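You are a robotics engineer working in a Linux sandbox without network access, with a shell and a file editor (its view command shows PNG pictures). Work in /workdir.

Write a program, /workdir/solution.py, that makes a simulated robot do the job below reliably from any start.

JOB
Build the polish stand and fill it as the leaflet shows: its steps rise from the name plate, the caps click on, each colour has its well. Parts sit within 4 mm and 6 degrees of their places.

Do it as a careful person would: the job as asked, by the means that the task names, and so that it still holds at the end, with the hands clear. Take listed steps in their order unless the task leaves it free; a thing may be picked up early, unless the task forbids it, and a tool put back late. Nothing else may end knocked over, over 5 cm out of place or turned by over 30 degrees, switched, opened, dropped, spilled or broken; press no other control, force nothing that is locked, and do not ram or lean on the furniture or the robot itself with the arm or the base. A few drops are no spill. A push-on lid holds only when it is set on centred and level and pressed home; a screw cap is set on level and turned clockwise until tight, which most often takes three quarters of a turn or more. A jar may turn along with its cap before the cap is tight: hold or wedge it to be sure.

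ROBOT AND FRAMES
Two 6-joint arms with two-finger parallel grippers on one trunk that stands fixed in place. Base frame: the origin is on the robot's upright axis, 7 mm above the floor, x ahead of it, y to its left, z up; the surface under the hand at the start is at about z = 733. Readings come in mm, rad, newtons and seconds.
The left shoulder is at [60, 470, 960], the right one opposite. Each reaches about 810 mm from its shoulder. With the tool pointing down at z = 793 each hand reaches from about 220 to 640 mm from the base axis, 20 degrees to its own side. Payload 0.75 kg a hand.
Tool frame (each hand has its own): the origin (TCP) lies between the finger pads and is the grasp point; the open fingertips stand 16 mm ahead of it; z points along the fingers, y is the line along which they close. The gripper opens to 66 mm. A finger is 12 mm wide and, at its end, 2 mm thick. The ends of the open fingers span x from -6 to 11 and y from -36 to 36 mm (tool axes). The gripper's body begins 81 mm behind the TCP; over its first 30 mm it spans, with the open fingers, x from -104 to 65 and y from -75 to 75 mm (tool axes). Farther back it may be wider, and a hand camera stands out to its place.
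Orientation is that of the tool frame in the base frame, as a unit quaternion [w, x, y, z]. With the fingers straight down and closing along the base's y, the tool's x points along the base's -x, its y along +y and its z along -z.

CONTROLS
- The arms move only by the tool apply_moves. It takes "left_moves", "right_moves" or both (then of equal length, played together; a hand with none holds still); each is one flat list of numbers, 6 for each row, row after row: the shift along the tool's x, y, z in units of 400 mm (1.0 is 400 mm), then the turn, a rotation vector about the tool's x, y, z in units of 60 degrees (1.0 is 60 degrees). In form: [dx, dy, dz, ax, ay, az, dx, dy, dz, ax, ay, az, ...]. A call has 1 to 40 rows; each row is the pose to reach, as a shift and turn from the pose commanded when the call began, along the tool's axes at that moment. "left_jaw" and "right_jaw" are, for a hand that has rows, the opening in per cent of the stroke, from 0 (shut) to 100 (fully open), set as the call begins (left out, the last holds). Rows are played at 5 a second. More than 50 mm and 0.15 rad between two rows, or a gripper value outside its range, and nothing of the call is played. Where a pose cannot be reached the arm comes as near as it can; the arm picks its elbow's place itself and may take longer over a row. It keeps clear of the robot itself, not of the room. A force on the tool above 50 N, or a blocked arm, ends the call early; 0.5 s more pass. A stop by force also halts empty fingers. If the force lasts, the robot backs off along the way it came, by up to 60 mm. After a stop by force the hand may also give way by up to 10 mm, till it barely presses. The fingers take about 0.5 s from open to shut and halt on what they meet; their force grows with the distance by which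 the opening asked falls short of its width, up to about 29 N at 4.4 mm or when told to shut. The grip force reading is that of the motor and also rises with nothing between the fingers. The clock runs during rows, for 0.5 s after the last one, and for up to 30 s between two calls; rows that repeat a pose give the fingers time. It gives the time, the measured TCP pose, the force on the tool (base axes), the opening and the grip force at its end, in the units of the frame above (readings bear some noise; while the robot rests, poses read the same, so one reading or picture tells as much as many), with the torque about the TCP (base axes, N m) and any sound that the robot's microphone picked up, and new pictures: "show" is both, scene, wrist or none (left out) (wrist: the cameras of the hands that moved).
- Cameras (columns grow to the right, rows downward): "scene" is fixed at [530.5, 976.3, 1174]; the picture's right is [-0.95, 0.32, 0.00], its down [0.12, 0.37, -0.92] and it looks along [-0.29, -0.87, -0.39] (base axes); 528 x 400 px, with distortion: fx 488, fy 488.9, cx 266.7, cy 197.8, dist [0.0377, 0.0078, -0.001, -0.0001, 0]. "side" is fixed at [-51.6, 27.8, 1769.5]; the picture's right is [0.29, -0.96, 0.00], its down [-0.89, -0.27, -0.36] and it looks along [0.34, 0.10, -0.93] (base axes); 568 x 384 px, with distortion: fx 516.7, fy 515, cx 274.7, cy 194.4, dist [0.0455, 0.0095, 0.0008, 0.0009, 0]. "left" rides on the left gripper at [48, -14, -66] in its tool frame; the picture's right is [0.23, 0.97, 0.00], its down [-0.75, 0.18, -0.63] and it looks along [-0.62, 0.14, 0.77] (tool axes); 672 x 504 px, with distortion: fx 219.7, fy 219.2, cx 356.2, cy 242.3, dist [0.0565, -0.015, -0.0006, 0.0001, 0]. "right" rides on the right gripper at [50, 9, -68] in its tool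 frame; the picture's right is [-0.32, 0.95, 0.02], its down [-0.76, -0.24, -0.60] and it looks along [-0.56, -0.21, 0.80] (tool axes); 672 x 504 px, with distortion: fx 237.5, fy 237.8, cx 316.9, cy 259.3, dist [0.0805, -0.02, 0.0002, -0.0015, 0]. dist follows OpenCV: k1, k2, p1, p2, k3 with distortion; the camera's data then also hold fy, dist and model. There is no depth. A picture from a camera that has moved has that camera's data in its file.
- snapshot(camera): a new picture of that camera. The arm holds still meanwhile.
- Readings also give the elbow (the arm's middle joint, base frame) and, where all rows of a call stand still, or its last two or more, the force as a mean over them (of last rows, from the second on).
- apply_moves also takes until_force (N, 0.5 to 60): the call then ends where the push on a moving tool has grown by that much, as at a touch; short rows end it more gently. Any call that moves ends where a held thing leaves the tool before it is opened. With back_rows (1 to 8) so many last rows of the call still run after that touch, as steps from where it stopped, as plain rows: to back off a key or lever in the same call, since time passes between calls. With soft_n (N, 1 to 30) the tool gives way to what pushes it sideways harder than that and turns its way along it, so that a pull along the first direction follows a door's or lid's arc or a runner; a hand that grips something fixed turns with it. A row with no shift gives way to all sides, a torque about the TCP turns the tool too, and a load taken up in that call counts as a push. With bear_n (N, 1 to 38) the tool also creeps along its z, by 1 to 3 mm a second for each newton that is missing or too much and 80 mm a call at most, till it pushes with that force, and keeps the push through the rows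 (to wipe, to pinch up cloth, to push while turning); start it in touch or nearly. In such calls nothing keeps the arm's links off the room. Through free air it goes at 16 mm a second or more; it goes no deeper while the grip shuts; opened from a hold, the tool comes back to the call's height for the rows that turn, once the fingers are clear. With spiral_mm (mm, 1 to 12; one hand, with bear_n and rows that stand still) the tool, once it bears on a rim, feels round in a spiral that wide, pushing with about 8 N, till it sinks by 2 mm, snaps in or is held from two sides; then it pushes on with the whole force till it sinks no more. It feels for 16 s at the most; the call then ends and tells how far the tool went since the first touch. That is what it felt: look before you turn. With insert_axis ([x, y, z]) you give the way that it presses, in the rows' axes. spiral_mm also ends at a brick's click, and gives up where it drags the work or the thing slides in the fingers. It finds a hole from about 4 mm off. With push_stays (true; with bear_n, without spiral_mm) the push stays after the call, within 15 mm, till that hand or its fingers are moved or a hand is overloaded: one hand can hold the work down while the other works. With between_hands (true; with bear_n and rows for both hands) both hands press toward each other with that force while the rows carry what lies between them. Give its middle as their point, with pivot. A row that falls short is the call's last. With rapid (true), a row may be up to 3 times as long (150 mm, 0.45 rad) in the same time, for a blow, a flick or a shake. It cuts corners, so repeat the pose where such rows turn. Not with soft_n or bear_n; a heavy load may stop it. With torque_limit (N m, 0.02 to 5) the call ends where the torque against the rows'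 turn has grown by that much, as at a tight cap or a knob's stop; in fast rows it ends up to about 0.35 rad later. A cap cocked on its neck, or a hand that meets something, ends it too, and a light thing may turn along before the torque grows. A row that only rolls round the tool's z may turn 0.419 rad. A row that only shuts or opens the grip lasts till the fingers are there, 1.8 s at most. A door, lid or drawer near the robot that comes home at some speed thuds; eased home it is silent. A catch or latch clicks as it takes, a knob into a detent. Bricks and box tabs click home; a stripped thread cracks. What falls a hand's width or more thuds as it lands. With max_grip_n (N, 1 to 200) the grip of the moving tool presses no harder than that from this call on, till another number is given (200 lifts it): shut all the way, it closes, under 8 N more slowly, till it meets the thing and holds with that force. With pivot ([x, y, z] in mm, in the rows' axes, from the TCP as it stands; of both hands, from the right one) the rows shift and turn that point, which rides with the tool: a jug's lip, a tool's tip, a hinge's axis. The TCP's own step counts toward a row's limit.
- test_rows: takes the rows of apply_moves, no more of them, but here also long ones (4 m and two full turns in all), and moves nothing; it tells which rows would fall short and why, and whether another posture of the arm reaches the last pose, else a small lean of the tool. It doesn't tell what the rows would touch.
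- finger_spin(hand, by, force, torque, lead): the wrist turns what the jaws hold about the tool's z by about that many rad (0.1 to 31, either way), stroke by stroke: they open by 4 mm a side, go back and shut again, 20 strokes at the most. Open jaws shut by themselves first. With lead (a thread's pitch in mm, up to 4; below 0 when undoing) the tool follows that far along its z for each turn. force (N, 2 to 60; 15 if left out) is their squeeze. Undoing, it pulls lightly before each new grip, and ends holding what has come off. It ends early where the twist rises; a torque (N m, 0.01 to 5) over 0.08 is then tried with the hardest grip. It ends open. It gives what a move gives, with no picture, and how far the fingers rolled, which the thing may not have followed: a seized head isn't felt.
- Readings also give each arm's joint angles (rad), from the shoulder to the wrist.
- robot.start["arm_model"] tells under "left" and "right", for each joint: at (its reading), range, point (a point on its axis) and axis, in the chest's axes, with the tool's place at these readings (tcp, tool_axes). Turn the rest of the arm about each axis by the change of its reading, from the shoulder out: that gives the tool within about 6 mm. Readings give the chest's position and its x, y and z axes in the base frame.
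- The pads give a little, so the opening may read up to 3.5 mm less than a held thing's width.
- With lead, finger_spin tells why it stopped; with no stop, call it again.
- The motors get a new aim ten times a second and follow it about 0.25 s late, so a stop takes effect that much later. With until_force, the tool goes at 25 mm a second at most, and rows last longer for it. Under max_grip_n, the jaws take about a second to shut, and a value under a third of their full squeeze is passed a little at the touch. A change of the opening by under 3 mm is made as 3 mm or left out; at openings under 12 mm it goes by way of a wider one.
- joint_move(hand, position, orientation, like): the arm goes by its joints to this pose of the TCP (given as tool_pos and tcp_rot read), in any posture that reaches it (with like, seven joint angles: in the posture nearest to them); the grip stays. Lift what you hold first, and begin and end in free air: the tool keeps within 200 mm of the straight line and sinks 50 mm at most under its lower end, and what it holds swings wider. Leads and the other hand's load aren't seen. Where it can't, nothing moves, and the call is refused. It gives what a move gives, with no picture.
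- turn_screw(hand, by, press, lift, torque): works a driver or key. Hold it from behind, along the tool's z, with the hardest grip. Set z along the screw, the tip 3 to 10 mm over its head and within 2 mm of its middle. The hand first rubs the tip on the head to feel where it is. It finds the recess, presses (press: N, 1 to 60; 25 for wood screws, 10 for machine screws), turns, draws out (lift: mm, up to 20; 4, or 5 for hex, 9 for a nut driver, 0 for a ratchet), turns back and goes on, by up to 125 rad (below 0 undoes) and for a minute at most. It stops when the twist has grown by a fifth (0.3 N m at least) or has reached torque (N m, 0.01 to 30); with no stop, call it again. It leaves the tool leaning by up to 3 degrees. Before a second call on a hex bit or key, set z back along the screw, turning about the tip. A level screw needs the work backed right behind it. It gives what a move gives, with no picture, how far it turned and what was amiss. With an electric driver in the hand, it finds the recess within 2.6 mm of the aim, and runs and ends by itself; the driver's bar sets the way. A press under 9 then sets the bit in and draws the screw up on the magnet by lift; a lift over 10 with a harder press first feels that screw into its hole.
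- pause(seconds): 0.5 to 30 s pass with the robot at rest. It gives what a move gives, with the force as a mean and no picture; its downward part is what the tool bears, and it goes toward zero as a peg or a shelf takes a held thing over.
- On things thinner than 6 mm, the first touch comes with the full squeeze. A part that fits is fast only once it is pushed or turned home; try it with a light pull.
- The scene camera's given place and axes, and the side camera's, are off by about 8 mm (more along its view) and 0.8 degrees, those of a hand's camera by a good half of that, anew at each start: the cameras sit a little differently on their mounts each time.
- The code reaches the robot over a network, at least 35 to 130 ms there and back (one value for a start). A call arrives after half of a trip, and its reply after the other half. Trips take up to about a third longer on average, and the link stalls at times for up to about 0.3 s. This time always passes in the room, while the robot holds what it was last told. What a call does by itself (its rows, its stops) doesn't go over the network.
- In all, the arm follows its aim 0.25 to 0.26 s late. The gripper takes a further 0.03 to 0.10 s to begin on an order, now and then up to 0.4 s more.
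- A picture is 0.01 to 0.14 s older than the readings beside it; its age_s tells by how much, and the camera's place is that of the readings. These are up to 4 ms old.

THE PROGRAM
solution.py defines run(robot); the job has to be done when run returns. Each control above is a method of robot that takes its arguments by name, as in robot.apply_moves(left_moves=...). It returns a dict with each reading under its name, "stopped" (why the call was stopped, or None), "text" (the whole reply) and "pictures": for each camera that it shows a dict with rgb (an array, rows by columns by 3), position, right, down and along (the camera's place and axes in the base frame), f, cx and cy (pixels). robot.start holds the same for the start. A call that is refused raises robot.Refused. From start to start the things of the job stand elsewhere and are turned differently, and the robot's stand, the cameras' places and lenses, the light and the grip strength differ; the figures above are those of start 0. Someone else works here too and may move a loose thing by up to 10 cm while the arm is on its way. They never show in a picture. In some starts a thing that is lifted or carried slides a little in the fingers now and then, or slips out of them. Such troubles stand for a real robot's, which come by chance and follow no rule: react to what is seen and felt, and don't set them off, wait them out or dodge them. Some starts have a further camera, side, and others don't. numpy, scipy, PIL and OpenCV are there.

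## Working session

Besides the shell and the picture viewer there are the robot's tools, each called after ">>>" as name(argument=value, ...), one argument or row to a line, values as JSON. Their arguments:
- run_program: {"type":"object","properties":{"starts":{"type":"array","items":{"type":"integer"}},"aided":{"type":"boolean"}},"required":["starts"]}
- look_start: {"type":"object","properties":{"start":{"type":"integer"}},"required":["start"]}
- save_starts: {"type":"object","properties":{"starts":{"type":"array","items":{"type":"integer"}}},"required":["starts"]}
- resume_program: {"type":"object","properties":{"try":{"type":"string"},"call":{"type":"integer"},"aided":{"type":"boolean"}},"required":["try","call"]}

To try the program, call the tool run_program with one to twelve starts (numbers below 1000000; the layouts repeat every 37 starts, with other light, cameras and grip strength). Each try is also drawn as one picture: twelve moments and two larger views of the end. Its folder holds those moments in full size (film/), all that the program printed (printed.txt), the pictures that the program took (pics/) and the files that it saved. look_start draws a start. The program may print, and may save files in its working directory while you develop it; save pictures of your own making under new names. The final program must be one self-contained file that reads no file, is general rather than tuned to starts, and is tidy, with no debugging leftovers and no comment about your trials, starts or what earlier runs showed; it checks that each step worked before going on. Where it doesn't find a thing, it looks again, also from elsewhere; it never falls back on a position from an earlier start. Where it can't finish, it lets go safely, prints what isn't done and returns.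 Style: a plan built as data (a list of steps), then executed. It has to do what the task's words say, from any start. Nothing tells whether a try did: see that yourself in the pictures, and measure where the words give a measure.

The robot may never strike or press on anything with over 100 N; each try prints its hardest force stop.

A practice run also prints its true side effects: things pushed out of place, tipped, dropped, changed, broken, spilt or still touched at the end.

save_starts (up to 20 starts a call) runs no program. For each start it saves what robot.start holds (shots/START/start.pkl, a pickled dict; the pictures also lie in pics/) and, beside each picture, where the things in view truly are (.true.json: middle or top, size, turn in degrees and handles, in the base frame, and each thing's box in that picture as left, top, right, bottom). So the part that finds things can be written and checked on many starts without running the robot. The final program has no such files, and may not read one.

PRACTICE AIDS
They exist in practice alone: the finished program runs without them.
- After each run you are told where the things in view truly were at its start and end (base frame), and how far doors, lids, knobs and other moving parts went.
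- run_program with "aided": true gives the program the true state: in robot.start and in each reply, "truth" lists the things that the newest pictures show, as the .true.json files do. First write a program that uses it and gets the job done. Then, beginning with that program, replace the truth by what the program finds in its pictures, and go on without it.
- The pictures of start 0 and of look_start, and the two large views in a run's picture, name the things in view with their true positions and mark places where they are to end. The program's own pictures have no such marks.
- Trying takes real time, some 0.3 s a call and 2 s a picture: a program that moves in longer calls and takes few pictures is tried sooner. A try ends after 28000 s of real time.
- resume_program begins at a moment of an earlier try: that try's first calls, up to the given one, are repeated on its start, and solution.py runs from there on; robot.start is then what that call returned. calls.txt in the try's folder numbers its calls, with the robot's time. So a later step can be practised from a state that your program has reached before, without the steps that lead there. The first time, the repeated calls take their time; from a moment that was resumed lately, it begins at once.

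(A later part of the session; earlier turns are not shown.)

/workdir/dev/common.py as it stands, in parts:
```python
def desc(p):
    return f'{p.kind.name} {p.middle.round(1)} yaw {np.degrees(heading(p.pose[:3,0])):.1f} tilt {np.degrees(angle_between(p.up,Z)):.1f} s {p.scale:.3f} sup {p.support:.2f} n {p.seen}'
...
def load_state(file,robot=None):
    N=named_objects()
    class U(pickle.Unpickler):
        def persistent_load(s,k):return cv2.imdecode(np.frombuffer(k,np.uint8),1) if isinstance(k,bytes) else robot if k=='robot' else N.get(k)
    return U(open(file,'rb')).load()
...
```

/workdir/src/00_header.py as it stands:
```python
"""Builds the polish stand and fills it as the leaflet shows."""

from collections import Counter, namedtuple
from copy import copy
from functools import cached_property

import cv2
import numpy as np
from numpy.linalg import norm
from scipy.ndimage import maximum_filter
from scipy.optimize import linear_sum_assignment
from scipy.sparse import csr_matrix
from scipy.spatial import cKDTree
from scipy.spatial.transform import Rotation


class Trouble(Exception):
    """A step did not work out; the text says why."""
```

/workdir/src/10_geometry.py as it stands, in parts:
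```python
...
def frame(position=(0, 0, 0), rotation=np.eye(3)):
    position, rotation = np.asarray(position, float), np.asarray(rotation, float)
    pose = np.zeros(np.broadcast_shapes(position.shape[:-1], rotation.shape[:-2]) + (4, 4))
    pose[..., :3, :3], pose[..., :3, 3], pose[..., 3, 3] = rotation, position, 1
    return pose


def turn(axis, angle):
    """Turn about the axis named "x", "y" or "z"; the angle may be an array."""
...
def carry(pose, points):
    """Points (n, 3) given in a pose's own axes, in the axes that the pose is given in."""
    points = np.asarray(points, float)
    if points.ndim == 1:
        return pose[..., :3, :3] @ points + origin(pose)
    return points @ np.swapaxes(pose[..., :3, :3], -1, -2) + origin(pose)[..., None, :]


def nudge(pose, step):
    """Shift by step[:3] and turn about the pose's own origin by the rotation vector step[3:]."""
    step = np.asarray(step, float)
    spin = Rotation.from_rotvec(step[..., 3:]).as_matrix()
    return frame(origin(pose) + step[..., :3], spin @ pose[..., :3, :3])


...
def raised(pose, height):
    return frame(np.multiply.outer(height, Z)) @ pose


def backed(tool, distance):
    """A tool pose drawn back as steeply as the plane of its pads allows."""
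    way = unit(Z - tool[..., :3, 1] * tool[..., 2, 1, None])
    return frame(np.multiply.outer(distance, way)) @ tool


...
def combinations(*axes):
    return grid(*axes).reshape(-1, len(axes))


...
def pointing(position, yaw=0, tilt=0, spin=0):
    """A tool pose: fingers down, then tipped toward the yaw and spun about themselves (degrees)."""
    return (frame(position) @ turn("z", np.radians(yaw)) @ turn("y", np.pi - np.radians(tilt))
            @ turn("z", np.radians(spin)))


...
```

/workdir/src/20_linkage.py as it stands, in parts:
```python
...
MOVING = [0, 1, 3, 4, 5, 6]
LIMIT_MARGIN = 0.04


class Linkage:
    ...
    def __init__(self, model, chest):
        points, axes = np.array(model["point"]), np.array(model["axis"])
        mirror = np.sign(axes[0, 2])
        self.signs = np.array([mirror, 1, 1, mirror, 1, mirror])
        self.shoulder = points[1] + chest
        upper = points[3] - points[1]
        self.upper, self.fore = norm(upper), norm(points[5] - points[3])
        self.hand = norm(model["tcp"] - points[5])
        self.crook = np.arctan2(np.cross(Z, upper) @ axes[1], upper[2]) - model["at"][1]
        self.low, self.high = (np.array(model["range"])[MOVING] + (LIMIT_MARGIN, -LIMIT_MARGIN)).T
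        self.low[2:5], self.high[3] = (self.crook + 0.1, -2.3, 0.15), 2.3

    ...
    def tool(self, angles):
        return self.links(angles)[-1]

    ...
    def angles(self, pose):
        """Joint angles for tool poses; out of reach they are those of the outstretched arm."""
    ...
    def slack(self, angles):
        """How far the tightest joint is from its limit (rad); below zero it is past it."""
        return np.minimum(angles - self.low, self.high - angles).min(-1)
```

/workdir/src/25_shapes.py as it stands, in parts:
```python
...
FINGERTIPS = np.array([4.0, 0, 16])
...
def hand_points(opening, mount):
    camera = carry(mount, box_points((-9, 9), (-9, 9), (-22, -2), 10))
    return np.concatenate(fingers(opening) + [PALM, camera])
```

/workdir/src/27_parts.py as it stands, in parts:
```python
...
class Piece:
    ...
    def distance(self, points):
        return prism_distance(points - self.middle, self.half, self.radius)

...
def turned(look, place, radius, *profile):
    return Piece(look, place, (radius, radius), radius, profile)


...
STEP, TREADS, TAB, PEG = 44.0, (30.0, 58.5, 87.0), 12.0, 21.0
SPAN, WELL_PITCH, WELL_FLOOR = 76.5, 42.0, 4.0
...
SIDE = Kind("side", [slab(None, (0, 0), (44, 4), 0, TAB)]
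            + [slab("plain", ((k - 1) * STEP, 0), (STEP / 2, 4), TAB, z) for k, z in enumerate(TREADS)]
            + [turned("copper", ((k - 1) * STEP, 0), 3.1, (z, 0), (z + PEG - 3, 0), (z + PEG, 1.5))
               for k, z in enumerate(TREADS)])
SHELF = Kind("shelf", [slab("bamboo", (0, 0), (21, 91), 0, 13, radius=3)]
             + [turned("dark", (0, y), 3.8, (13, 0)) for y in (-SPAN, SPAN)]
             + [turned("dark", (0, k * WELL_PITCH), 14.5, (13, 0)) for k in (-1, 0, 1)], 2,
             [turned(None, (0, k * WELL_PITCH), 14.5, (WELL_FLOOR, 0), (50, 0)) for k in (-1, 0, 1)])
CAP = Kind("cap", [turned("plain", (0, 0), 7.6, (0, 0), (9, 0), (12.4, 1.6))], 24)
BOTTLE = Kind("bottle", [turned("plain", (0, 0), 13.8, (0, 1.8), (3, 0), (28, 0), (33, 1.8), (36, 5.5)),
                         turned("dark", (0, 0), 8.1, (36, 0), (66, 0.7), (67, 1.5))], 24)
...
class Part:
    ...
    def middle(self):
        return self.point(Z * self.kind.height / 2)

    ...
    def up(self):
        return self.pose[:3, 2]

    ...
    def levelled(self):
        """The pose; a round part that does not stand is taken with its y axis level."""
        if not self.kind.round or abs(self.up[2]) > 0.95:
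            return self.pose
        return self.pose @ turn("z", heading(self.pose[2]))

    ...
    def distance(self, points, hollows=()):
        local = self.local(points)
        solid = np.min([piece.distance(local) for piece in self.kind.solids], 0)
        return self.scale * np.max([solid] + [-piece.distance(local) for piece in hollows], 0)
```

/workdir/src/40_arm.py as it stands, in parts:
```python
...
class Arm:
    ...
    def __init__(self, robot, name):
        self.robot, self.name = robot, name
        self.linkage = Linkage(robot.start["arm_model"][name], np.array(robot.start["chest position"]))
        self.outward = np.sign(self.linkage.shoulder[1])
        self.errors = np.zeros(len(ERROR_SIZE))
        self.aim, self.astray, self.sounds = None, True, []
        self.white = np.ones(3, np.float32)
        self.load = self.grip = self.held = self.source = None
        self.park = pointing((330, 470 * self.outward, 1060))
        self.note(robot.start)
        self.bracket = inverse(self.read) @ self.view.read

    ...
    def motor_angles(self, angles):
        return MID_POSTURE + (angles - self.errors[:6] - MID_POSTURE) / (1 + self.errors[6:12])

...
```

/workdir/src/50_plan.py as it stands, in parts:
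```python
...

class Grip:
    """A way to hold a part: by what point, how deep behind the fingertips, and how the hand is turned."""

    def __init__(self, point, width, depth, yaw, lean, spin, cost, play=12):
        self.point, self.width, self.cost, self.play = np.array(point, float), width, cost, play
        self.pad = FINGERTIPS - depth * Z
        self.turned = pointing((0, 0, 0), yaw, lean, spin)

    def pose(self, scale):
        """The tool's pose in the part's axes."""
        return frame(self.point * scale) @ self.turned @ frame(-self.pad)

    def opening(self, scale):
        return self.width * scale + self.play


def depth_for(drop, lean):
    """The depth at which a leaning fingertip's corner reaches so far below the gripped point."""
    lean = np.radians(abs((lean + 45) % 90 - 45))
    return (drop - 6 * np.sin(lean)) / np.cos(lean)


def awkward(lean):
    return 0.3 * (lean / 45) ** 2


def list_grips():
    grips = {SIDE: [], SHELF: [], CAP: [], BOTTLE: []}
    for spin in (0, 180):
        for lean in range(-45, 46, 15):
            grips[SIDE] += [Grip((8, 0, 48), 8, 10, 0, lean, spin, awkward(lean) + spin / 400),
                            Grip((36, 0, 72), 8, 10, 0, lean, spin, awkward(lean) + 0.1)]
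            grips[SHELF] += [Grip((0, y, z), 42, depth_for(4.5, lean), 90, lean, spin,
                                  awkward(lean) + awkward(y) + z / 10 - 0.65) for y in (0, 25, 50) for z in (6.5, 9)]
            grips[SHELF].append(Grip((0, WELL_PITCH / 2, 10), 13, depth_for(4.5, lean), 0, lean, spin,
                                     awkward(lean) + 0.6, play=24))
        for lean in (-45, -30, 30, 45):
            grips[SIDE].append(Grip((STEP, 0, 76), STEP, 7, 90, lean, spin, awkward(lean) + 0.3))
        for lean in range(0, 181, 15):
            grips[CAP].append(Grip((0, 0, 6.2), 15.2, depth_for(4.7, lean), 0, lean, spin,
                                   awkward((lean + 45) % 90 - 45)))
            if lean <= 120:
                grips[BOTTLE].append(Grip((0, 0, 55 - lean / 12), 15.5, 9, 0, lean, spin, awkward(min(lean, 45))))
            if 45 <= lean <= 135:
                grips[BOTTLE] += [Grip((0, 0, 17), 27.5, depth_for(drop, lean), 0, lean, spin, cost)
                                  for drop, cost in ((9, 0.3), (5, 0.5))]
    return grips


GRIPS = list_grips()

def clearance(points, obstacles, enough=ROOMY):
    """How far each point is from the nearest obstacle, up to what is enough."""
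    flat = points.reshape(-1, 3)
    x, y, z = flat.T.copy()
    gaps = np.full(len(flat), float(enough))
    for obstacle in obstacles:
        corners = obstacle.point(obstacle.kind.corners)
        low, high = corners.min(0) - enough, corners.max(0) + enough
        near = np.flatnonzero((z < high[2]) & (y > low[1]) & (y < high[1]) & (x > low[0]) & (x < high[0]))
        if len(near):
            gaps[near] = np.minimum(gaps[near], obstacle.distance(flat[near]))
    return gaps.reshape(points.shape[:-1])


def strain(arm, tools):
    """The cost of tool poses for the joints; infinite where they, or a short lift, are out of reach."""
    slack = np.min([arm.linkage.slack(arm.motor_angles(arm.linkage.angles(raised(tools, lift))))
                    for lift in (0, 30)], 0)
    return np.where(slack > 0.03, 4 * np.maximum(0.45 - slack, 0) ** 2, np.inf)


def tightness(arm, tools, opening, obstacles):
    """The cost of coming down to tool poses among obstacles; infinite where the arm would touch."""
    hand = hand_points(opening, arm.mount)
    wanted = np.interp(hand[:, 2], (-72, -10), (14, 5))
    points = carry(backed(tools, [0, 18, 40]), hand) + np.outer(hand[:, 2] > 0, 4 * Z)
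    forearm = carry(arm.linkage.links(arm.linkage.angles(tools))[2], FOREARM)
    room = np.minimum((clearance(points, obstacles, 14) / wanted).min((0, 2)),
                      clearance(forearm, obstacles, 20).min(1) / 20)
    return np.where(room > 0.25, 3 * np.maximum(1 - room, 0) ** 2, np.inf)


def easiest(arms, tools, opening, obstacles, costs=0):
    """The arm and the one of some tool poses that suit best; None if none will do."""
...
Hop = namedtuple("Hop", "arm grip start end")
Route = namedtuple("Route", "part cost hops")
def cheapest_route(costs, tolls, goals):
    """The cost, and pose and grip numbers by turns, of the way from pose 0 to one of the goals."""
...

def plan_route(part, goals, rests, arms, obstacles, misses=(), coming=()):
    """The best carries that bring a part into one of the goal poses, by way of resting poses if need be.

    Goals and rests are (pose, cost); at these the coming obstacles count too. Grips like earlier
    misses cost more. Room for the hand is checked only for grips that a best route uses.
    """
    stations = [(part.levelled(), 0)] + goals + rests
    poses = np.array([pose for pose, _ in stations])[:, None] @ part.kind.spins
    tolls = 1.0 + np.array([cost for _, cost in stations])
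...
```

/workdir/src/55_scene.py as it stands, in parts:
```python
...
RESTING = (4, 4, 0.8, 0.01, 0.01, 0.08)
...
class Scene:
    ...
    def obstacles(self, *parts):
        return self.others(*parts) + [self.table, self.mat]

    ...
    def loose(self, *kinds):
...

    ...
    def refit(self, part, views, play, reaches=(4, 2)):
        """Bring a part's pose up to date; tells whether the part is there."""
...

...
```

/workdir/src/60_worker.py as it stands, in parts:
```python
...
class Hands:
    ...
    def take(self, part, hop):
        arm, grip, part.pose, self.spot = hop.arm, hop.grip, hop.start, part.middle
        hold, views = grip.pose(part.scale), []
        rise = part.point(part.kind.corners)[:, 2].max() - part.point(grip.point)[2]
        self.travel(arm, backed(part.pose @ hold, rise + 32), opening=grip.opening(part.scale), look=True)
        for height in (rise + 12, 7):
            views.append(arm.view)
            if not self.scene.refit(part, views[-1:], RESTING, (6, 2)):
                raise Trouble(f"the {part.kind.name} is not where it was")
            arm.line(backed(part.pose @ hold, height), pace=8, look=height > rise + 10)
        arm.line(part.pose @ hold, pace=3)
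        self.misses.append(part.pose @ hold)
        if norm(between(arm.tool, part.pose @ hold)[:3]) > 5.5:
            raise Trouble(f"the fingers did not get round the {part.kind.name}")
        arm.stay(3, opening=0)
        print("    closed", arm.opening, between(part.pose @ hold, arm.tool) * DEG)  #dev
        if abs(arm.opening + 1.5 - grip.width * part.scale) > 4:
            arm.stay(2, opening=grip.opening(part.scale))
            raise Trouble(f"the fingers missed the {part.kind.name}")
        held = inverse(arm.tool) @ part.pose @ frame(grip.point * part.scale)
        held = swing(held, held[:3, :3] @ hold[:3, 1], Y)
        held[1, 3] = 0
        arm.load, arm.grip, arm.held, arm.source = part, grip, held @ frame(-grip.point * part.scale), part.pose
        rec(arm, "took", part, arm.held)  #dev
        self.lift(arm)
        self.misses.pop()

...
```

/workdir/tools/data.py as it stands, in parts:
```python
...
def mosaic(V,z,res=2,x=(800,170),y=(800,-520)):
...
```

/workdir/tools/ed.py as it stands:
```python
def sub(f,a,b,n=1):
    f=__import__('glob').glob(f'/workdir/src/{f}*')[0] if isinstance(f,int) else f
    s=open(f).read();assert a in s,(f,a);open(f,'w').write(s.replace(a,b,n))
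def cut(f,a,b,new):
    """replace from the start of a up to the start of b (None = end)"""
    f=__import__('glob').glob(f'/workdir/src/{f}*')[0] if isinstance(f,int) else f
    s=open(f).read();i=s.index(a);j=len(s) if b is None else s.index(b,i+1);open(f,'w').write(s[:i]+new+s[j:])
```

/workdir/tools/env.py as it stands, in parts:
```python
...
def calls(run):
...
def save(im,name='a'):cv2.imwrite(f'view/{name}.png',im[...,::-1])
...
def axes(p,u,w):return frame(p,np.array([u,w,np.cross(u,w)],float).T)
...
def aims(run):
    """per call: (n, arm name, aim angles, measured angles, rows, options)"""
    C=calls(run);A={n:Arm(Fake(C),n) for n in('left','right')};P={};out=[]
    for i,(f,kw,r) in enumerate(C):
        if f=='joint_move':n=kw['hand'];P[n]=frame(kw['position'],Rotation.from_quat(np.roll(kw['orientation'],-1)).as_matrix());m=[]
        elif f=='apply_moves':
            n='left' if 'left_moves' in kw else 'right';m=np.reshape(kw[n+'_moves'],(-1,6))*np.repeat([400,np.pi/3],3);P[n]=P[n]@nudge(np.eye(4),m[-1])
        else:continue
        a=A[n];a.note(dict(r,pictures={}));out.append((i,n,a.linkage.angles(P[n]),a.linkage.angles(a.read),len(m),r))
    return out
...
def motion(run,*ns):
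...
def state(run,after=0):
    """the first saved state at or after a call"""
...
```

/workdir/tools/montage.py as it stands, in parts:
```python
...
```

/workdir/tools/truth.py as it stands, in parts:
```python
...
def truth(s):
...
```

```bash
cd /workdir && ./py - <<'E'
from data import *
w=load_state(state('019_start14',0));V=w.last_views;S=w.scene
for p in S.parts+S.fixtures:
    if p.kind is not SHELF:print(desc(p))
save(mosaic(V,S.mat.lowest+12,1,(780,280),(560,-420)))
w=load_state(state('019_start14',276));print([desc(p) for p in w.scene.loose(CAP)])
E
```

```text
bottle [ 600.1 -158.9  779.7] yaw 1.1 tilt 0.2 s 0.997 sup 0.76 n 406
bottle [ 501.3 -140.1  779.9] yaw -1.8 tilt 0.4 s 0.997 sup 0.76 n 346
bottle [ 458.  -117.6  779.7] yaw 0.3 tilt 0.5 s 0.997 sup 0.75 n 330
bottle [644.9 -69.9 749.7] yaw -16.8 tilt 92.3 s 0.997 sup 0.73 n 425
bottle [ 622.4 -271.8  770.6] yaw 4.9 tilt 0.3 s 0.997 sup 0.85 n 334
bottle [658.9  49.9 749.8] yaw 93.0 tilt 89.8 s 0.997 sup 0.87 n 366
bottle [ 502.7 -358.7  770.4] yaw -2.1 tilt 0.2 s 0.997 sup 0.78 n 340
bottle [ 459.2 -181.9  779.7] yaw 1.1 tilt 0.2 s 0.997 sup 0.77 n 299
bottle [ 435.4 -346.   770. ] yaw 1.9 tilt 0.3 s 0.997 sup 0.76 n 301
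side [527.4 188.2 798.8] yaw 176.9 tilt 0.3 s 0.997 sup 0.64 n 808
side [524.9 142.6 799. ] yaw 176.9 tilt 0.3 s 0.997 sup 0.74 n 845
cap [620.2 245.4 750.7] yaw 4.3 tilt 0.2 s 0.997 sup 0.83 n 111
cap [581.2 289.7 750.7] yaw 5.8 tilt 0.3 s 0.997 sup 0.79 n 109
cap [433.  139.4 751.8] yaw 1.2 tilt 0.3 s 0.997 sup 0.77 n 106
cap [610.7  -4.  752.1] yaw 1.0 tilt 0.3 s 0.997 sup 0.76 n 127
cap [480.6 364.  741.4] yaw -5.7 tilt 0.4 s 0.997 sup 0.73 n 107
cap [620.8 318.6 750.5] yaw 3.9 tilt 0.2 s 0.997 sup 0.69 n 117
base [517.5   5.4 753.4] yaw -3.1 tilt 0.6 s 0.997 sup 0.00 n 0
leaflet [759.1 -27.7 872.7] yaw -97.3 tilt 60.0 s 1.000 sup 0.91 n 1001
rack [517.4   5.3 752. ] yaw -3.0 tilt 0.5 s 0.997 sup 0.00 n 0
trunk [  0.   0. 750.] yaw 0.0 tilt 0.0 s 1.000 sup 0.00 n 0
basin [727.8 551.6 773.6] yaw -3.1 tilt 0.0 s 1.007 sup 0.72 n 759
['cap [611.3  -4.4 752.1] yaw 1.0 tilt 0.3 s 0.997 sup 0.76 n 127']
```

View /workdir/view/a.png

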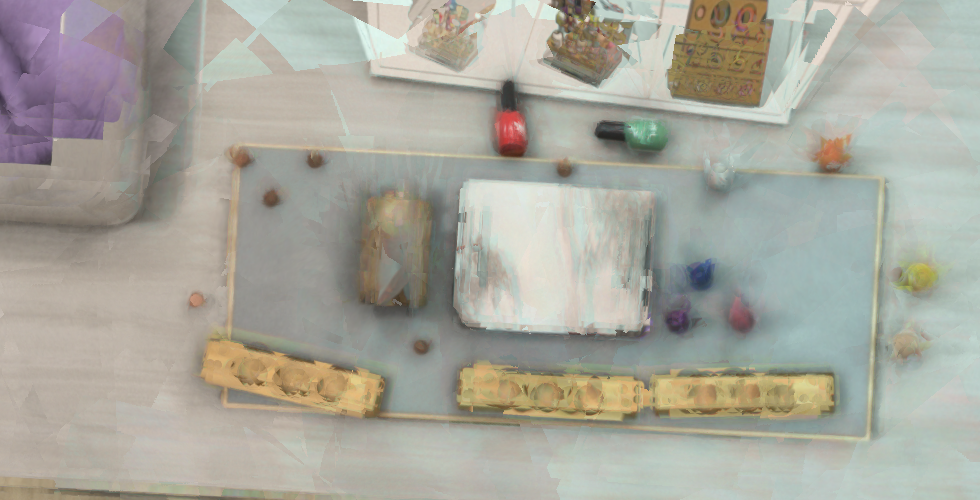

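```bash
cd /workdir && ./py - <<'E'
from env import *
C=calls('019_start7');w=load_state(state('019_start7',0));a=w.arms[0]
print(a.linkage.low,a.linkage.high,C[0][2]['arm_model']['left']['range'])
motion('019_start7',123,124,125)
A=aims('019_start7');P=a.linkage.tool([x for x in A if x[0]==124][0][2])
m=np.reshape(C[125][1]['left_moves'],(-1,6))*np.repeat([400,np.pi/3],3)
print(np.degrees(a.linkage.angles(P@nudge(np.eye(4),m))).round())
E
cat > tools/why.py <<'E'
"""best grips of a part and what limits them"""
from env import *
def why(w,part,obstacles=None,n=6,grips=None):
    S=w.scene;obstacles=obstacles or S.obstacles(part);R=[]
    for arm in w.arms:
        for g in grips or GRIPS[part.kind]:
            T=part.levelled()@part.kind.spins@(g.approach(part.scale) if hasattr(g,'approach') else g.pose(part.scale));T=T[(T[:,2,2]<-.2)&(abs(T[:,2,1])<.52)]
            if not len(T):continue
            hand=hand_points(g.opening(part.scale),arm.mount);want=np.interp(hand[:,2],(-72,-10),(14,5))
            for t in T[np.isfinite(strain(arm,T))]:
                P=carry(backed(t,[0,18,40]),hand)+np.outer(hand[:,2]>0,4*Z)
                D=np.array([(o.distance(P)).min(0) for o in obstacles]);o,k=np.unravel_index((D-.25*want).argmin(),D.shape)
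                R.append((round(D[o,k]-.25*want[k],1),arm.name,g.point,t[:3,2].round(2),round(t[2,1],2),obstacles[o].kind.name,obstacles[o].middle[:2].round(),hand[k].round(),'own %.1f'%part.distance(carry(t,hand[hand[:,2]<5])).min()))
    print(desc(part),len(R))
    for r in sorted(R,key=lambda r:-r[0])[:n]:print('  ',*r)
if __name__=='__main__':
    w=load_state(state(sys.argv[1],int(sys.argv[2])))
    for xy in sys.argv[3:]:why(w,min(w.scene.parts,key=lambda p:norm(p.middle[:2]-eval(xy))))
E
./py tools/why.py 019_start14 0 645,-70 659,50 611,-4
```

```text
[-3.01 -1.78  0.3  -2.3   0.15 -3.01] [3.01 1.18 3.07 2.3  2.16 3.01] [[-3.05433, 3.05433], [-1.81514, 1.22173], [0.0, 0.0], [0.03491, 3.10669], [-3.05433, 3.05433], [-1.8326, 2.19911], [-3.05433, 3.05433]]
123 l 16 q [-17.  63.  31.  -2. 116. -11.] lag [ 0.  -1.8 -0.8 -0.3  0.1 -0.2] [532. 313. 850.] F [-4.  2. -4.] [(70.9, 'rack'), (93.7, 'table')]  ["left joints allow a turn about the tool's z of: [3.142, -2.793]"]
124 l 3 q [-17.  63.  29.  -2. 118. -12.] lag [ 0.  -2.2 -0.4 -0.2  0.2 -0. ] [532. 313. 862.] F [28. -8. -4.] [(83.2, 'rack'), (106.0, 'table')]  ["left joints allow a turn about the tool's z of: [3.142, -2.793]"]
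125 l 32 q [-17.  59.  14.  -5. 125. -16.] lag [-29.9  -2.2  25.1  29.5 -62.3 149. ] [547. 302. 965.] F [-1.  0. -4.] [(174.5, 'leaflet'), (185.6, 'rack')]  ['left hand out of reach, approached as far as the arm can: row 4 (row 4: joint 5 at its end (1 is at the shoulder); short by 12.0 mm and 0.017 rad)', "left joints allow a turn about the tool's z of: [3.316, -2.793]"]
[[-17.  65.  17.  -3. 124. -13.]
 [-17.  62.  17.  -3. 124. -14.]
 [-17.  59.  17.  -4. 124. -15.]
 [-17.  54.  17.  -5. 124. -16.]
 [-19.  54.  17.  -3. 122.  -9.]
 [-20.  54.  18.  -2. 120.  -2.]
 [-21.  54.  19.  -1. 117.   5.]
 [-23.  54.  19.   1. 115.  12.]
 [-24.  54.  20.   2. 113.  18.]
 [-25.  54.  21.   3. 110.  25.]
 [-27.  54.  21.   4. 108.  31.]
 [-28.  54.  22.   5. 106.  38.]
 [-29.  54.  23.   7. 103.  44.]
 [-30.  54.  23.   8. 101.  50.]
 [-32.  54.  24.   9.  99.  57.]
 [-33.  54.  25.  10.  96.  63.]
 [-34.  54.  25.  11.  94.  69.]
 [-35.  54.  26.  12.  92.  75.]
 [-36.  54.  27.  14.  90.  81.]
 [-38.  54.  27.  15.  88.  87.]
 [-39.  54.  28.  16.  85.  93.]
 [-40.  54.  29.  17.  83.  99.]
 [-41.  54.  29.  18.  81. 105.]
 [-42.  54.  30.  19.  79. 111.]
 [-44.  54.  31.  20.  77. 117.]
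 [-45.  54.  31.  21.  75. 123.]
 [-46.  54.  32.  22.  73. 129.]
 [-47.  54.  32.  23.  71. 135.]
 [-47.  55.  35.  24.  68. 134.]
 [-47.  56.  38.  25.  65. 134.]
 [-47.  56.  40.  25.  63. 133.]
 [-47.  56.  40.  25.  63. 133.]]
bottle [644.9 -69.9 749.7] yaw -16.8 tilt 92.3 s 0.997 sup 0.73 n 425 8
   -4.1 right [ 0.  0. 17.] [ 0.49  0.41 -0.77] 0.5 mat [517.   5.] [-10. -29.  -2.] own 6.4
   -6.1 right [ 0.  0. 17.] [ 0.49  0.41 -0.77] 0.5 mat [517.   5.] [-12. -32.  -8.] own 6.0
   -6.9 right [ 0.  0. 17.] [ 0.44  0.63 -0.64] -0.5 bottle [ 600. -159.] [ 25.   7. -72.] own 6.1
   -7.5 right [ 0.  0. 17.] [ 0.49  0.41 -0.77] -0.5 bottle [ 600. -159.] [ 50.  11. -71.] own 6.6
   -8.3 right [ 0.  0. 17.] [ 0.44  0.63 -0.64] 0.5 bottle [ 600. -159.] [-19. -20. -63.] own 6.0
   -9.2 right [ 0.  0. 17.] [ 0.44  0.63 -0.64] -0.5 bottle [ 600. -159.] [ 25.   7. -85.] own 6.0
bottle [658.9  49.9 749.8] yaw 93.0 tilt 89.8 s 0.997 sup 0.87 n 366 4
   -7.6 left [ 0.  0. 17.] [ 0.73 -0.31 -0.61] -0.5 rack [517.   5.] [ 25.  75. -72.] own 6.1
   -8.5 left [ 0.  0. 17.] [ 0.73 -0.31 -0.61] -0.5 base [518.   5.] [ 25.  38. -45.] own 6.0
   -9.6 left [ 0.  0. 17.] [ 0.73 -0.31 -0.61] 0.5 base [518.   5.] [-104.    7.  -96.] own 6.0
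   -10.2 left [ 0.  0. 17.] [ 0.73 -0.31 -0.61] 0.5 base [518.   5.] [-88.  -7. -96.] own 6.0
cap [610.7  -4.  752.1] yaw 1.0 tilt 0.3 s 0.997 sup 0.76 n 127 7
   -10.2 left [0.  0.  6.2] [ 0.51 -0.49 -0.7 ] 0.0 base [518.   5.] [-104.   22.  -96.] own 8.8
   -10.7 right [0.  0.  6.2] [ 0.61  0.36 -0.71] 0.0 base [518.   5.] [-104.  -22.  -96.] own 8.8
   -10.8 left [0.  0.  6.2] [ 0.76 -0.42 -0.5 ] -0.0 base [518.   5.] [ 52. -22. -72.] own 8.4
   -10.9 right [0.  0.  6.2] [ 0.74  0.44 -0.5 ] -0.0 base [518.   5.] [ 61.  23. -87.] own 8.4
   -11.3 right [0.  0.  6.2] [ 0.49  0.51 -0.71] 0.0 bottle [ 501. -140.] [-104.   22. -122.] own 8.8
   -26.5 right [0.  0.  6.2] [ 0.74  0.44 -0.5 ] 0.0 table [517.   5.] [-104.  -22.  -96.] own 8.5
```

```bash
cd /workdir && ./py - <<'E'
from env import *
R=[]
for s in range(37):
    for t in truth(s):
        if any(k in t['name'] for k in('bottle','peg cap','shelf','side')):
            c=np.array(t['centre']);d=min(norm(c[:2]-(60,y)) for y in(470,-470))
            if d>660:R.append((round(d),s,t['name'][-6:],c.astype(int).tolist(),t['yaw'],t.get('tilt')))
for r in sorted(R)[::-1]:print(*r)
E
```

```text
738 19 bottle [681, -72, 753] 99.0 92
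733 27 bottle [646, 30, 774] 86.0 0
731 14 bottle [656, 47, 752] -87.0 90
727 12 bottle [652, 48, 763] 87.0 92
724 7 bottle [626, 18, 785] 6.0 0
721 7 bottle [676, 95, 762] -49.0 77
717 1 bottle [621, -24, 785] -86.0 0
712 31 bottle [660, -86, 762] 68.0 92
710 8 bottle [611, 23, 777] 160.0 0
704 14 bottle [641, -72, 751] -7.0 92
703 10 bottle [633, -62, 754] 89.0 92
700 29 bottle [601, -26, 761] 88.0 92
698 25 bottle [601, -29, 760] 90.0 90
694 10 bottle [645, 96, 755] -93.0 90
690 27 bottle [656, -123, 769] 83.0 58
689 19 bottle [668, -146, 753] -84.0 92
686 24 eg cap [580, -22, 755] -14.0 0
685 12 bottle [656, -132, 763] -100.0 90
685 2 eg cap [589, -35, 755] -30.0 0
683 22 bottle [641, -111, 760] -100.0 90
682 21 bottle [591, -42, 751] 63.0 90
682 13 bottle [565, -12, 781] -82.0 0
681 28 bottle [604, -61, 758] 95.0 90
681 26 bottle [575, 25, 783] -37.0 0
680 11 bottle [596, 52, 747] 81.0 92
678 33 bottle [564, -16, 795] 139.0 0
678 17 bottle [587, -44, 750] -110.0 90
674 34 bottle [581, 43, 772] 38.0 0
674 20 bottle [553, -10, 771] 91.0 0
672 1 bottle [612, -86, 785] -117.0 0
671 30 bottle [559, -21, 784] 41.0 0
670 15 bottle [605, 80, 779] -8.0 0
669 8  shelf [630, -120, 749] 82.0 0
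667 31 bottle [656, -171, 762] -78.0 92
666 15 bottle [645, 151, 758] -94.0 90
666 15 bottle [596, -75, 779] 142.0 0
663 29 bottle [598, -82, 761] -87.0 92
662 19 bottle [569, 47, 783] -46.0 0
661 19 bottle [537, 12, 783] 121.0 0
660 30 eg cap [604, 96, 747] 50.0 180
```

```bash
cd /workdir && ./py - <<'E'
from ed import *
cut(50,'class Grip:','def depth_for','''class Grip:
    """A way to hold a part: by what point, how deep behind the fingertips, and how the hand is turned.

    With a skew the open fingers come down askew, and turn the part into line as they close.
    """

    def __init__(self, point, width, depth, yaw, lean, spin, cost, play=12, skew=0):
        self.point, self.width, self.cost = np.array(point, float), width, cost + abs(skew) / 20
        self.play, self.skew = play + abs(skew) / 2, np.radians(skew)
        self.pad = FINGERTIPS - depth * Z
        self.turned = pointing((0, 0, 0), yaw, lean, spin)

    def pose(self, scale, askew=False):
        """The tool's pose in the part's axes."""
        return frame(self.point * scale) @ turn("x", self.skew * askew) @ self.turned @ frame(-self.pad)

    def opening(self, scale):
        return self.width * scale + self.play


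''')
cut(50,'def list_grips():','def clearance','''def round_grips(leans, skews=(0,)):
    grips = {SIDE: [], SHELF: [], CAP: [], BOTTLE: []}
    for spin, lean, skew in combinations((0, 180), leans, skews):
        if abs(skew) < 20:
            grips[CAP].append(Grip((0, 0, 6.2), 15.2, depth_for(4.7, lean), 0, lean, spin,
                                   awkward((lean + 45) % 90 - 45), skew=skew))
        if lean <= 120:
            grips[BOTTLE].append(Grip((0, 0, 55 - lean / 12), 15.5, 9, 0, lean, spin,
                                      awkward(min(lean, 45)), skew=skew))
        if 35 <= lean <= 150:
            grips[BOTTLE] += [Grip((0, 0, 17), 27.5, depth_for(drop, lean), 0, lean, spin, cost, skew=skew)
                              for drop, cost in ((9, 0.3), (5, 0.5)) if not (skew and drop > 5)]
    return grips


def usual_grips():
    grips = round_grips(range(0, 181, 15))
    for spin in (0, 180):
        for lean in range(-45, 46, 15):
            grips[SIDE] += [Grip((8, 0, 48), 8, 10, 0, lean, spin, awkward(lean) + spin / 400),
                            Grip((36, 0, 72), 8, 10, 0, lean, spin, awkward(lean) + 0.1)]
            grips[SHELF] += [Grip((0, y, z), 42, depth_for(4.5, lean), 90, lean, spin,
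                                  awkward(lean) + awkward(y) + z / 10 - 0.65) for y in (0, 25, 50) for z in (6.5, 9)]
            grips[SHELF].append(Grip((0, WELL_PITCH / 2, 10), 13, depth_for(4.5, lean), 0, lean, spin,
                                     awkward(lean) + 0.6, play=24))
        for lean in (-45, -30, 30, 45):
            grips[SIDE].append(Grip((STEP, 0, 76), STEP, 7, 90, lean, spin, awkward(lean) + 0.3))
    return grips


GRIPS = usual_grips()
SPARE_GRIPS = round_grips(np.arange(0, 181, 7.5), (0, -15, 15, -30, 30))


''')
cut(50,'def strain(','def tightness','''def strain(arm, tools):
    """The cost of tool poses for the joints; infinite where they, or a short lift, are out of reach."""
    slack = np.min([arm.linkage.slack(arm.motor_angles(arm.linkage.angles(raised(tools, lift))))
                    for lift in (0, 30)], 0)
    return np.where(slack > 0, 4 * np.maximum(0.42 - slack, 0) ** 2, np.inf)


''')
cut(50,'def plan_route(',None,'''def grip_costs(part, arm, grip, tools, misses):
    """The cost of some tool poses of a grip, room aside. Those like earlier misses cost more."""
    costs = np.full(tools.shape[:-2], np.inf)
    sound = (tools[..., 2, 2] < -0.2) & (abs(tools[..., 2, 1]) < 0.52)
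    hand = hand_points(grip.opening(part.scale), arm.mount)
    hand = carry(part.pose @ grip.pose(part.scale, True), hand[hand[:, 2] < 5])
    if sound.any() and part.distance(hand, part.kind.hollows).min() > 3.4:
        tools = tools[sound]
        doubt = sum(np.exp(-norm((tools - miss) * [2, 2, 2, 0.05], axis=(1, 2)) ** 2) for miss in misses)
        costs[sound] = grip.cost + strain(arm, tools) + 2 * tools[:, 2, 1] ** 2 + 0.3 * (1 + tools[:, 2, 2]) + doubt
    return costs


def spare_holds(part, arms, obstacles, misses):
    """The arms and spare grips that can take a part from where it is, the better ones first."""
    offers = []
    for arm in arms:
        for grip in SPARE_GRIPS[part.kind]:
            if not (grip.skew and part.kind is BOTTLE and part.up[2] > 0.9):
                tools = part.levelled() @ part.kind.spins @ grip.pose(part.scale, True)
                offers.append((grip_costs(part, arm, grip, tools, misses), tools, arm, grip))
    for costs, tools, arm, grip in sorted(offers, key=lambda offer: offer[0].min()):
        if np.isfinite(costs.min()) and easiest([arm], tools, grip.opening(part.scale), obstacles, costs):
            yield arm, grip


def plan_route(part, goals, rests, arms, obstacles, misses=(), coming=(), spares=0):
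    """The best carries that bring a part into one of the goal poses, by way of resting poses if need be.

    Goals and rests are (pose, cost); at these the coming obstacles count too. Room for the hand
    is checked only for grips that a best route uses.
    """
    stations = [(part.levelled(), 0)] + goals + rests
    poses = np.array([pose for pose, _ in stations])[:, None] @ part.kind.spins
    tolls = 1.0 + np.array([cost for _, cost in stations])
    holds = [(arm, grip) for arm in arms for grip in GRIPS[part.kind]]
    holds += islice(spare_holds(part, arms, obstacles, misses), spares)
    first = np.arange(len(poses))[:, None] == 0
    costs = np.stack([grip_costs(part, arm, grip, poses @ grip.pose(part.scale, first), misses)
                      for arm, grip in holds], 1)
    checked = set()
    while True:
        total, route = cheapest_route(costs.min(2), tolls, range(1, 1 + len(goals)))
        hops = list(zip(route[::2], route[1::2], route[2::2]))
        uses = {(pose, hold) for start, hold, end in hops for pose in (start, end)}
        if uses <= checked:
            return Route(part, total, [Hop(*holds[hold], *(poses[k, costs[k, hold].argmin()] for k in (start, end)))
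                                       for start, hold, end in hops])
        for pose, hold in uses - checked:
            (arm, grip), spins = holds[hold], np.isfinite(costs[pose, hold])
            costs[pose, hold, spins] += tightness(arm, poses[pose, spins] @ grip.pose(part.scale, pose == 0),
                                                  grip.opening(part.scale), obstacles + list(coming) * bool(pose))
        checked |= uses
''')
sub('/workdir/src/00_header.py','from functools import cached_property\n','from functools import cached_property\nfrom itertools import islice\n')
sub(20,'LIMIT_MARGIN = 0.04\n','LIMIT_MARGIN = 0.04\nSPARE_TRAVEL = np.array([0.03, 0, 0.03, 0.03, 0.03, 0.03])\n')
sub(20,'self.low[2:5], self.high[3] = (self.crook + 0.1, -2.3, 0.15), 2.3','self.low[2:5], self.high[3:5] = (self.crook + 0.1, -2.3, 0.15), (2.3, self.high[4] - 0.05)')
sub(20,'return np.minimum(angles - self.low, self.high - angles).min(-1)','return (np.minimum(angles - self.low, self.high - angles) - SPARE_TRAVEL).min(-1)')
sub(60,'hold, views = grip.pose(part.scale), []','hold = grip.pose(part.scale, askew=True)')
sub(60,'''            views.append(arm.view)
            if not self.scene.refit(part, views[-1:], RESTING''','''            if not self.scene.refit(part, [arm.view], RESTING''')
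sub(60,'if abs(arm.opening + 1.5 - grip.width * part.scale) > 4:','if not -5.5 < arm.opening - grip.width * part.scale < 2.5 + 20 * abs(grip.skew):')
sub(60,'held[:3, :3] @ hold[:3, 1], Y)','held[:3, :3] @ grip.turned[:3, 1], Y)')
sub('/workdir/tools/why.py',"(g.approach(part.scale) if hasattr(g,'approach') else g.pose(part.scale))","g.pose(part.scale,True)")
sub('/workdir/tools/why.py',"grips or GRIPS[part.kind]","grips or GRIPS[part.kind]+SPARE_GRIPS[part.kind]")
sub('/workdir/tools/why.py',"g.point,","g.point,round(g.skew*57),")
E
./py tools/why.py 019_start14 0 645,-70 659,50 611,-4; ./py tools/why.py 019_start11 0 555,130
```

```text
bottle [644.9 -69.9 749.7] yaw -16.8 tilt 92.3 s 0.997 sup 0.73 n 425 83
   2.3 right [ 0.  0. 17.] 30 [ 0.37  0.45 -0.81] -0.02 mat [517.   5.] [10. 29. 16.] own 8.1
   -0.3 right [ 0.  0. 17.] 15 [ 0.4   0.4  -0.82] -0.26 mat [517.   5.] [11. 27. 12.] own 6.5
   -0.4 right [ 0.  0. 17.] 15 [ 0.4   0.4  -0.82] 0.26 mat [517.   5.] [ -4. -27.  12.] own 6.3
   -2.0 right [ 0.  0. 17.] 30 [ 0.51  0.34 -0.79] -0.24 base [518.   5.] [ 20.  45. -21.] own 8.4
   -2.1 right [ 0.  0. 17.] 30 [ 0.37  0.45 -0.81] 0.02 bottle [ 600. -159.] [-25.   7. -85.] own 8.0
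   -2.7 right [ 0.  0. 17.] -15 [ 0.38  0.4  -0.83] 0.47 bottle [ 600. -159.] [-25. -20. -72.] own 6.3
bottle [658.9  49.9 749.8] yaw 93.0 tilt 89.8 s 0.997 sup 0.87 n 366 45
   2.7 left [ 0.  0. 17.] 15 [ 0.61 -0.32 -0.72] -0.25 side [525. 143.] [ 25.  61. -85.] own 6.2
   -0.6 left [ 0.  0. 17.] 30 [ 0.56 -0.46 -0.69] -0.22 base [518.   5.] [ 59.  -6. -58.] own 8.1
   -1.0 left [ 0.  0. 17.] 30 [ 0.64 -0.31 -0.71] 0.0 base [518.   5.] [ 59.  -6. -58.] own 8.0
   -2.0 left [ 0.  0. 17.] 15 [ 0.52 -0.51 -0.68] -0.48 mat [517.   5.] [ 18.  38. -14.] own 6.5
   -2.0 left [ 0.  0. 17.] 30 [ 0.48 -0.62 -0.62] -0.43 base [518.   5.] [ 59.  -6. -58.] own 8.4
   -5.7 left [ 0.  0. 17.] 15 [ 0.61 -0.32 -0.72] 0.25 base [518.   5.] [-104.   -7.  -96.] own 6.3
cap [610.7  -4.  752.1] yaw 1.0 tilt 0.3 s 0.997 sup 0.76 n 127 82
   -0.0 right [0.  0.  6.2] 15 [ 0.51  0.52 -0.68] 0.25 base [518.   5.] [12. 23.  8.] own 11.7
   -0.8 left [0.  0.  6.2] -15 [ 0.53 -0.51 -0.68] -0.26 base [518.   5.] [ 22.  38. -28.] own 11.7
   -2.3 right [0.  0.  6.2] 15 [ 0.44  0.68 -0.59] 0.25 base [518.   5.] [ 70.  16. -81.] own 11.5
   -2.9 right [0.  0.  6.2] 15 [ 0.63  0.37 -0.68] 0.25 base [518.   5.] [ 22. -38. -28.] own 11.7
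   -5.0 left [0.  0.  6.2] 0 [ 0.51 -0.49 -0.7 ] -0.0 base [518.   5.] [ 15. -23.  -2.] own 9.0
   -5.0 left [0.  0.  6.2] 0 [ 0.51 -0.49 -0.7 ] -0.0 base [518.   5.] [ 15. -23.  -2.] own 9.0
cap [554.9 130.2 742.6] yaw 10.2 tilt 0.4 s 0.987 sup 0.65 n 117 565
   -0.1 left [0.  0.  6.2] 0 [ 0.5  -0.04 -0.86] -0.01 mat [443.  95.] [-5. 19.  8.] own 7.9
   -0.1 left [0.  0.  6.2] 0 [ 0.5  -0.04 -0.86] -0.01 mat [443.  95.] [-5. 19.  8.] own 7.9
   -0.3 left [0.  0.  6.2] 0 [ 0.61 -0.05 -0.79] 0.01 mat [443.  95.] [ 12. -19.   8.] own 8.6
   -1.3 left [0.  0.  6.2] 0 [ 0.5   0.09 -0.86] 0.01 mat [443.  95.] [11. 17. 12.] own 8.2
   -1.3 left [0.  0.  6.2] 0 [ 0.5   0.09 -0.86] 0.01 mat [443.  95.] [11. 17. 12.] own 8.2
   -1.4 left [0.  0.  6.2] 0 [ 0.6   0.11 -0.79] 0.01 mat [443.  95.] [11. 17. 12.] own 8.6
```

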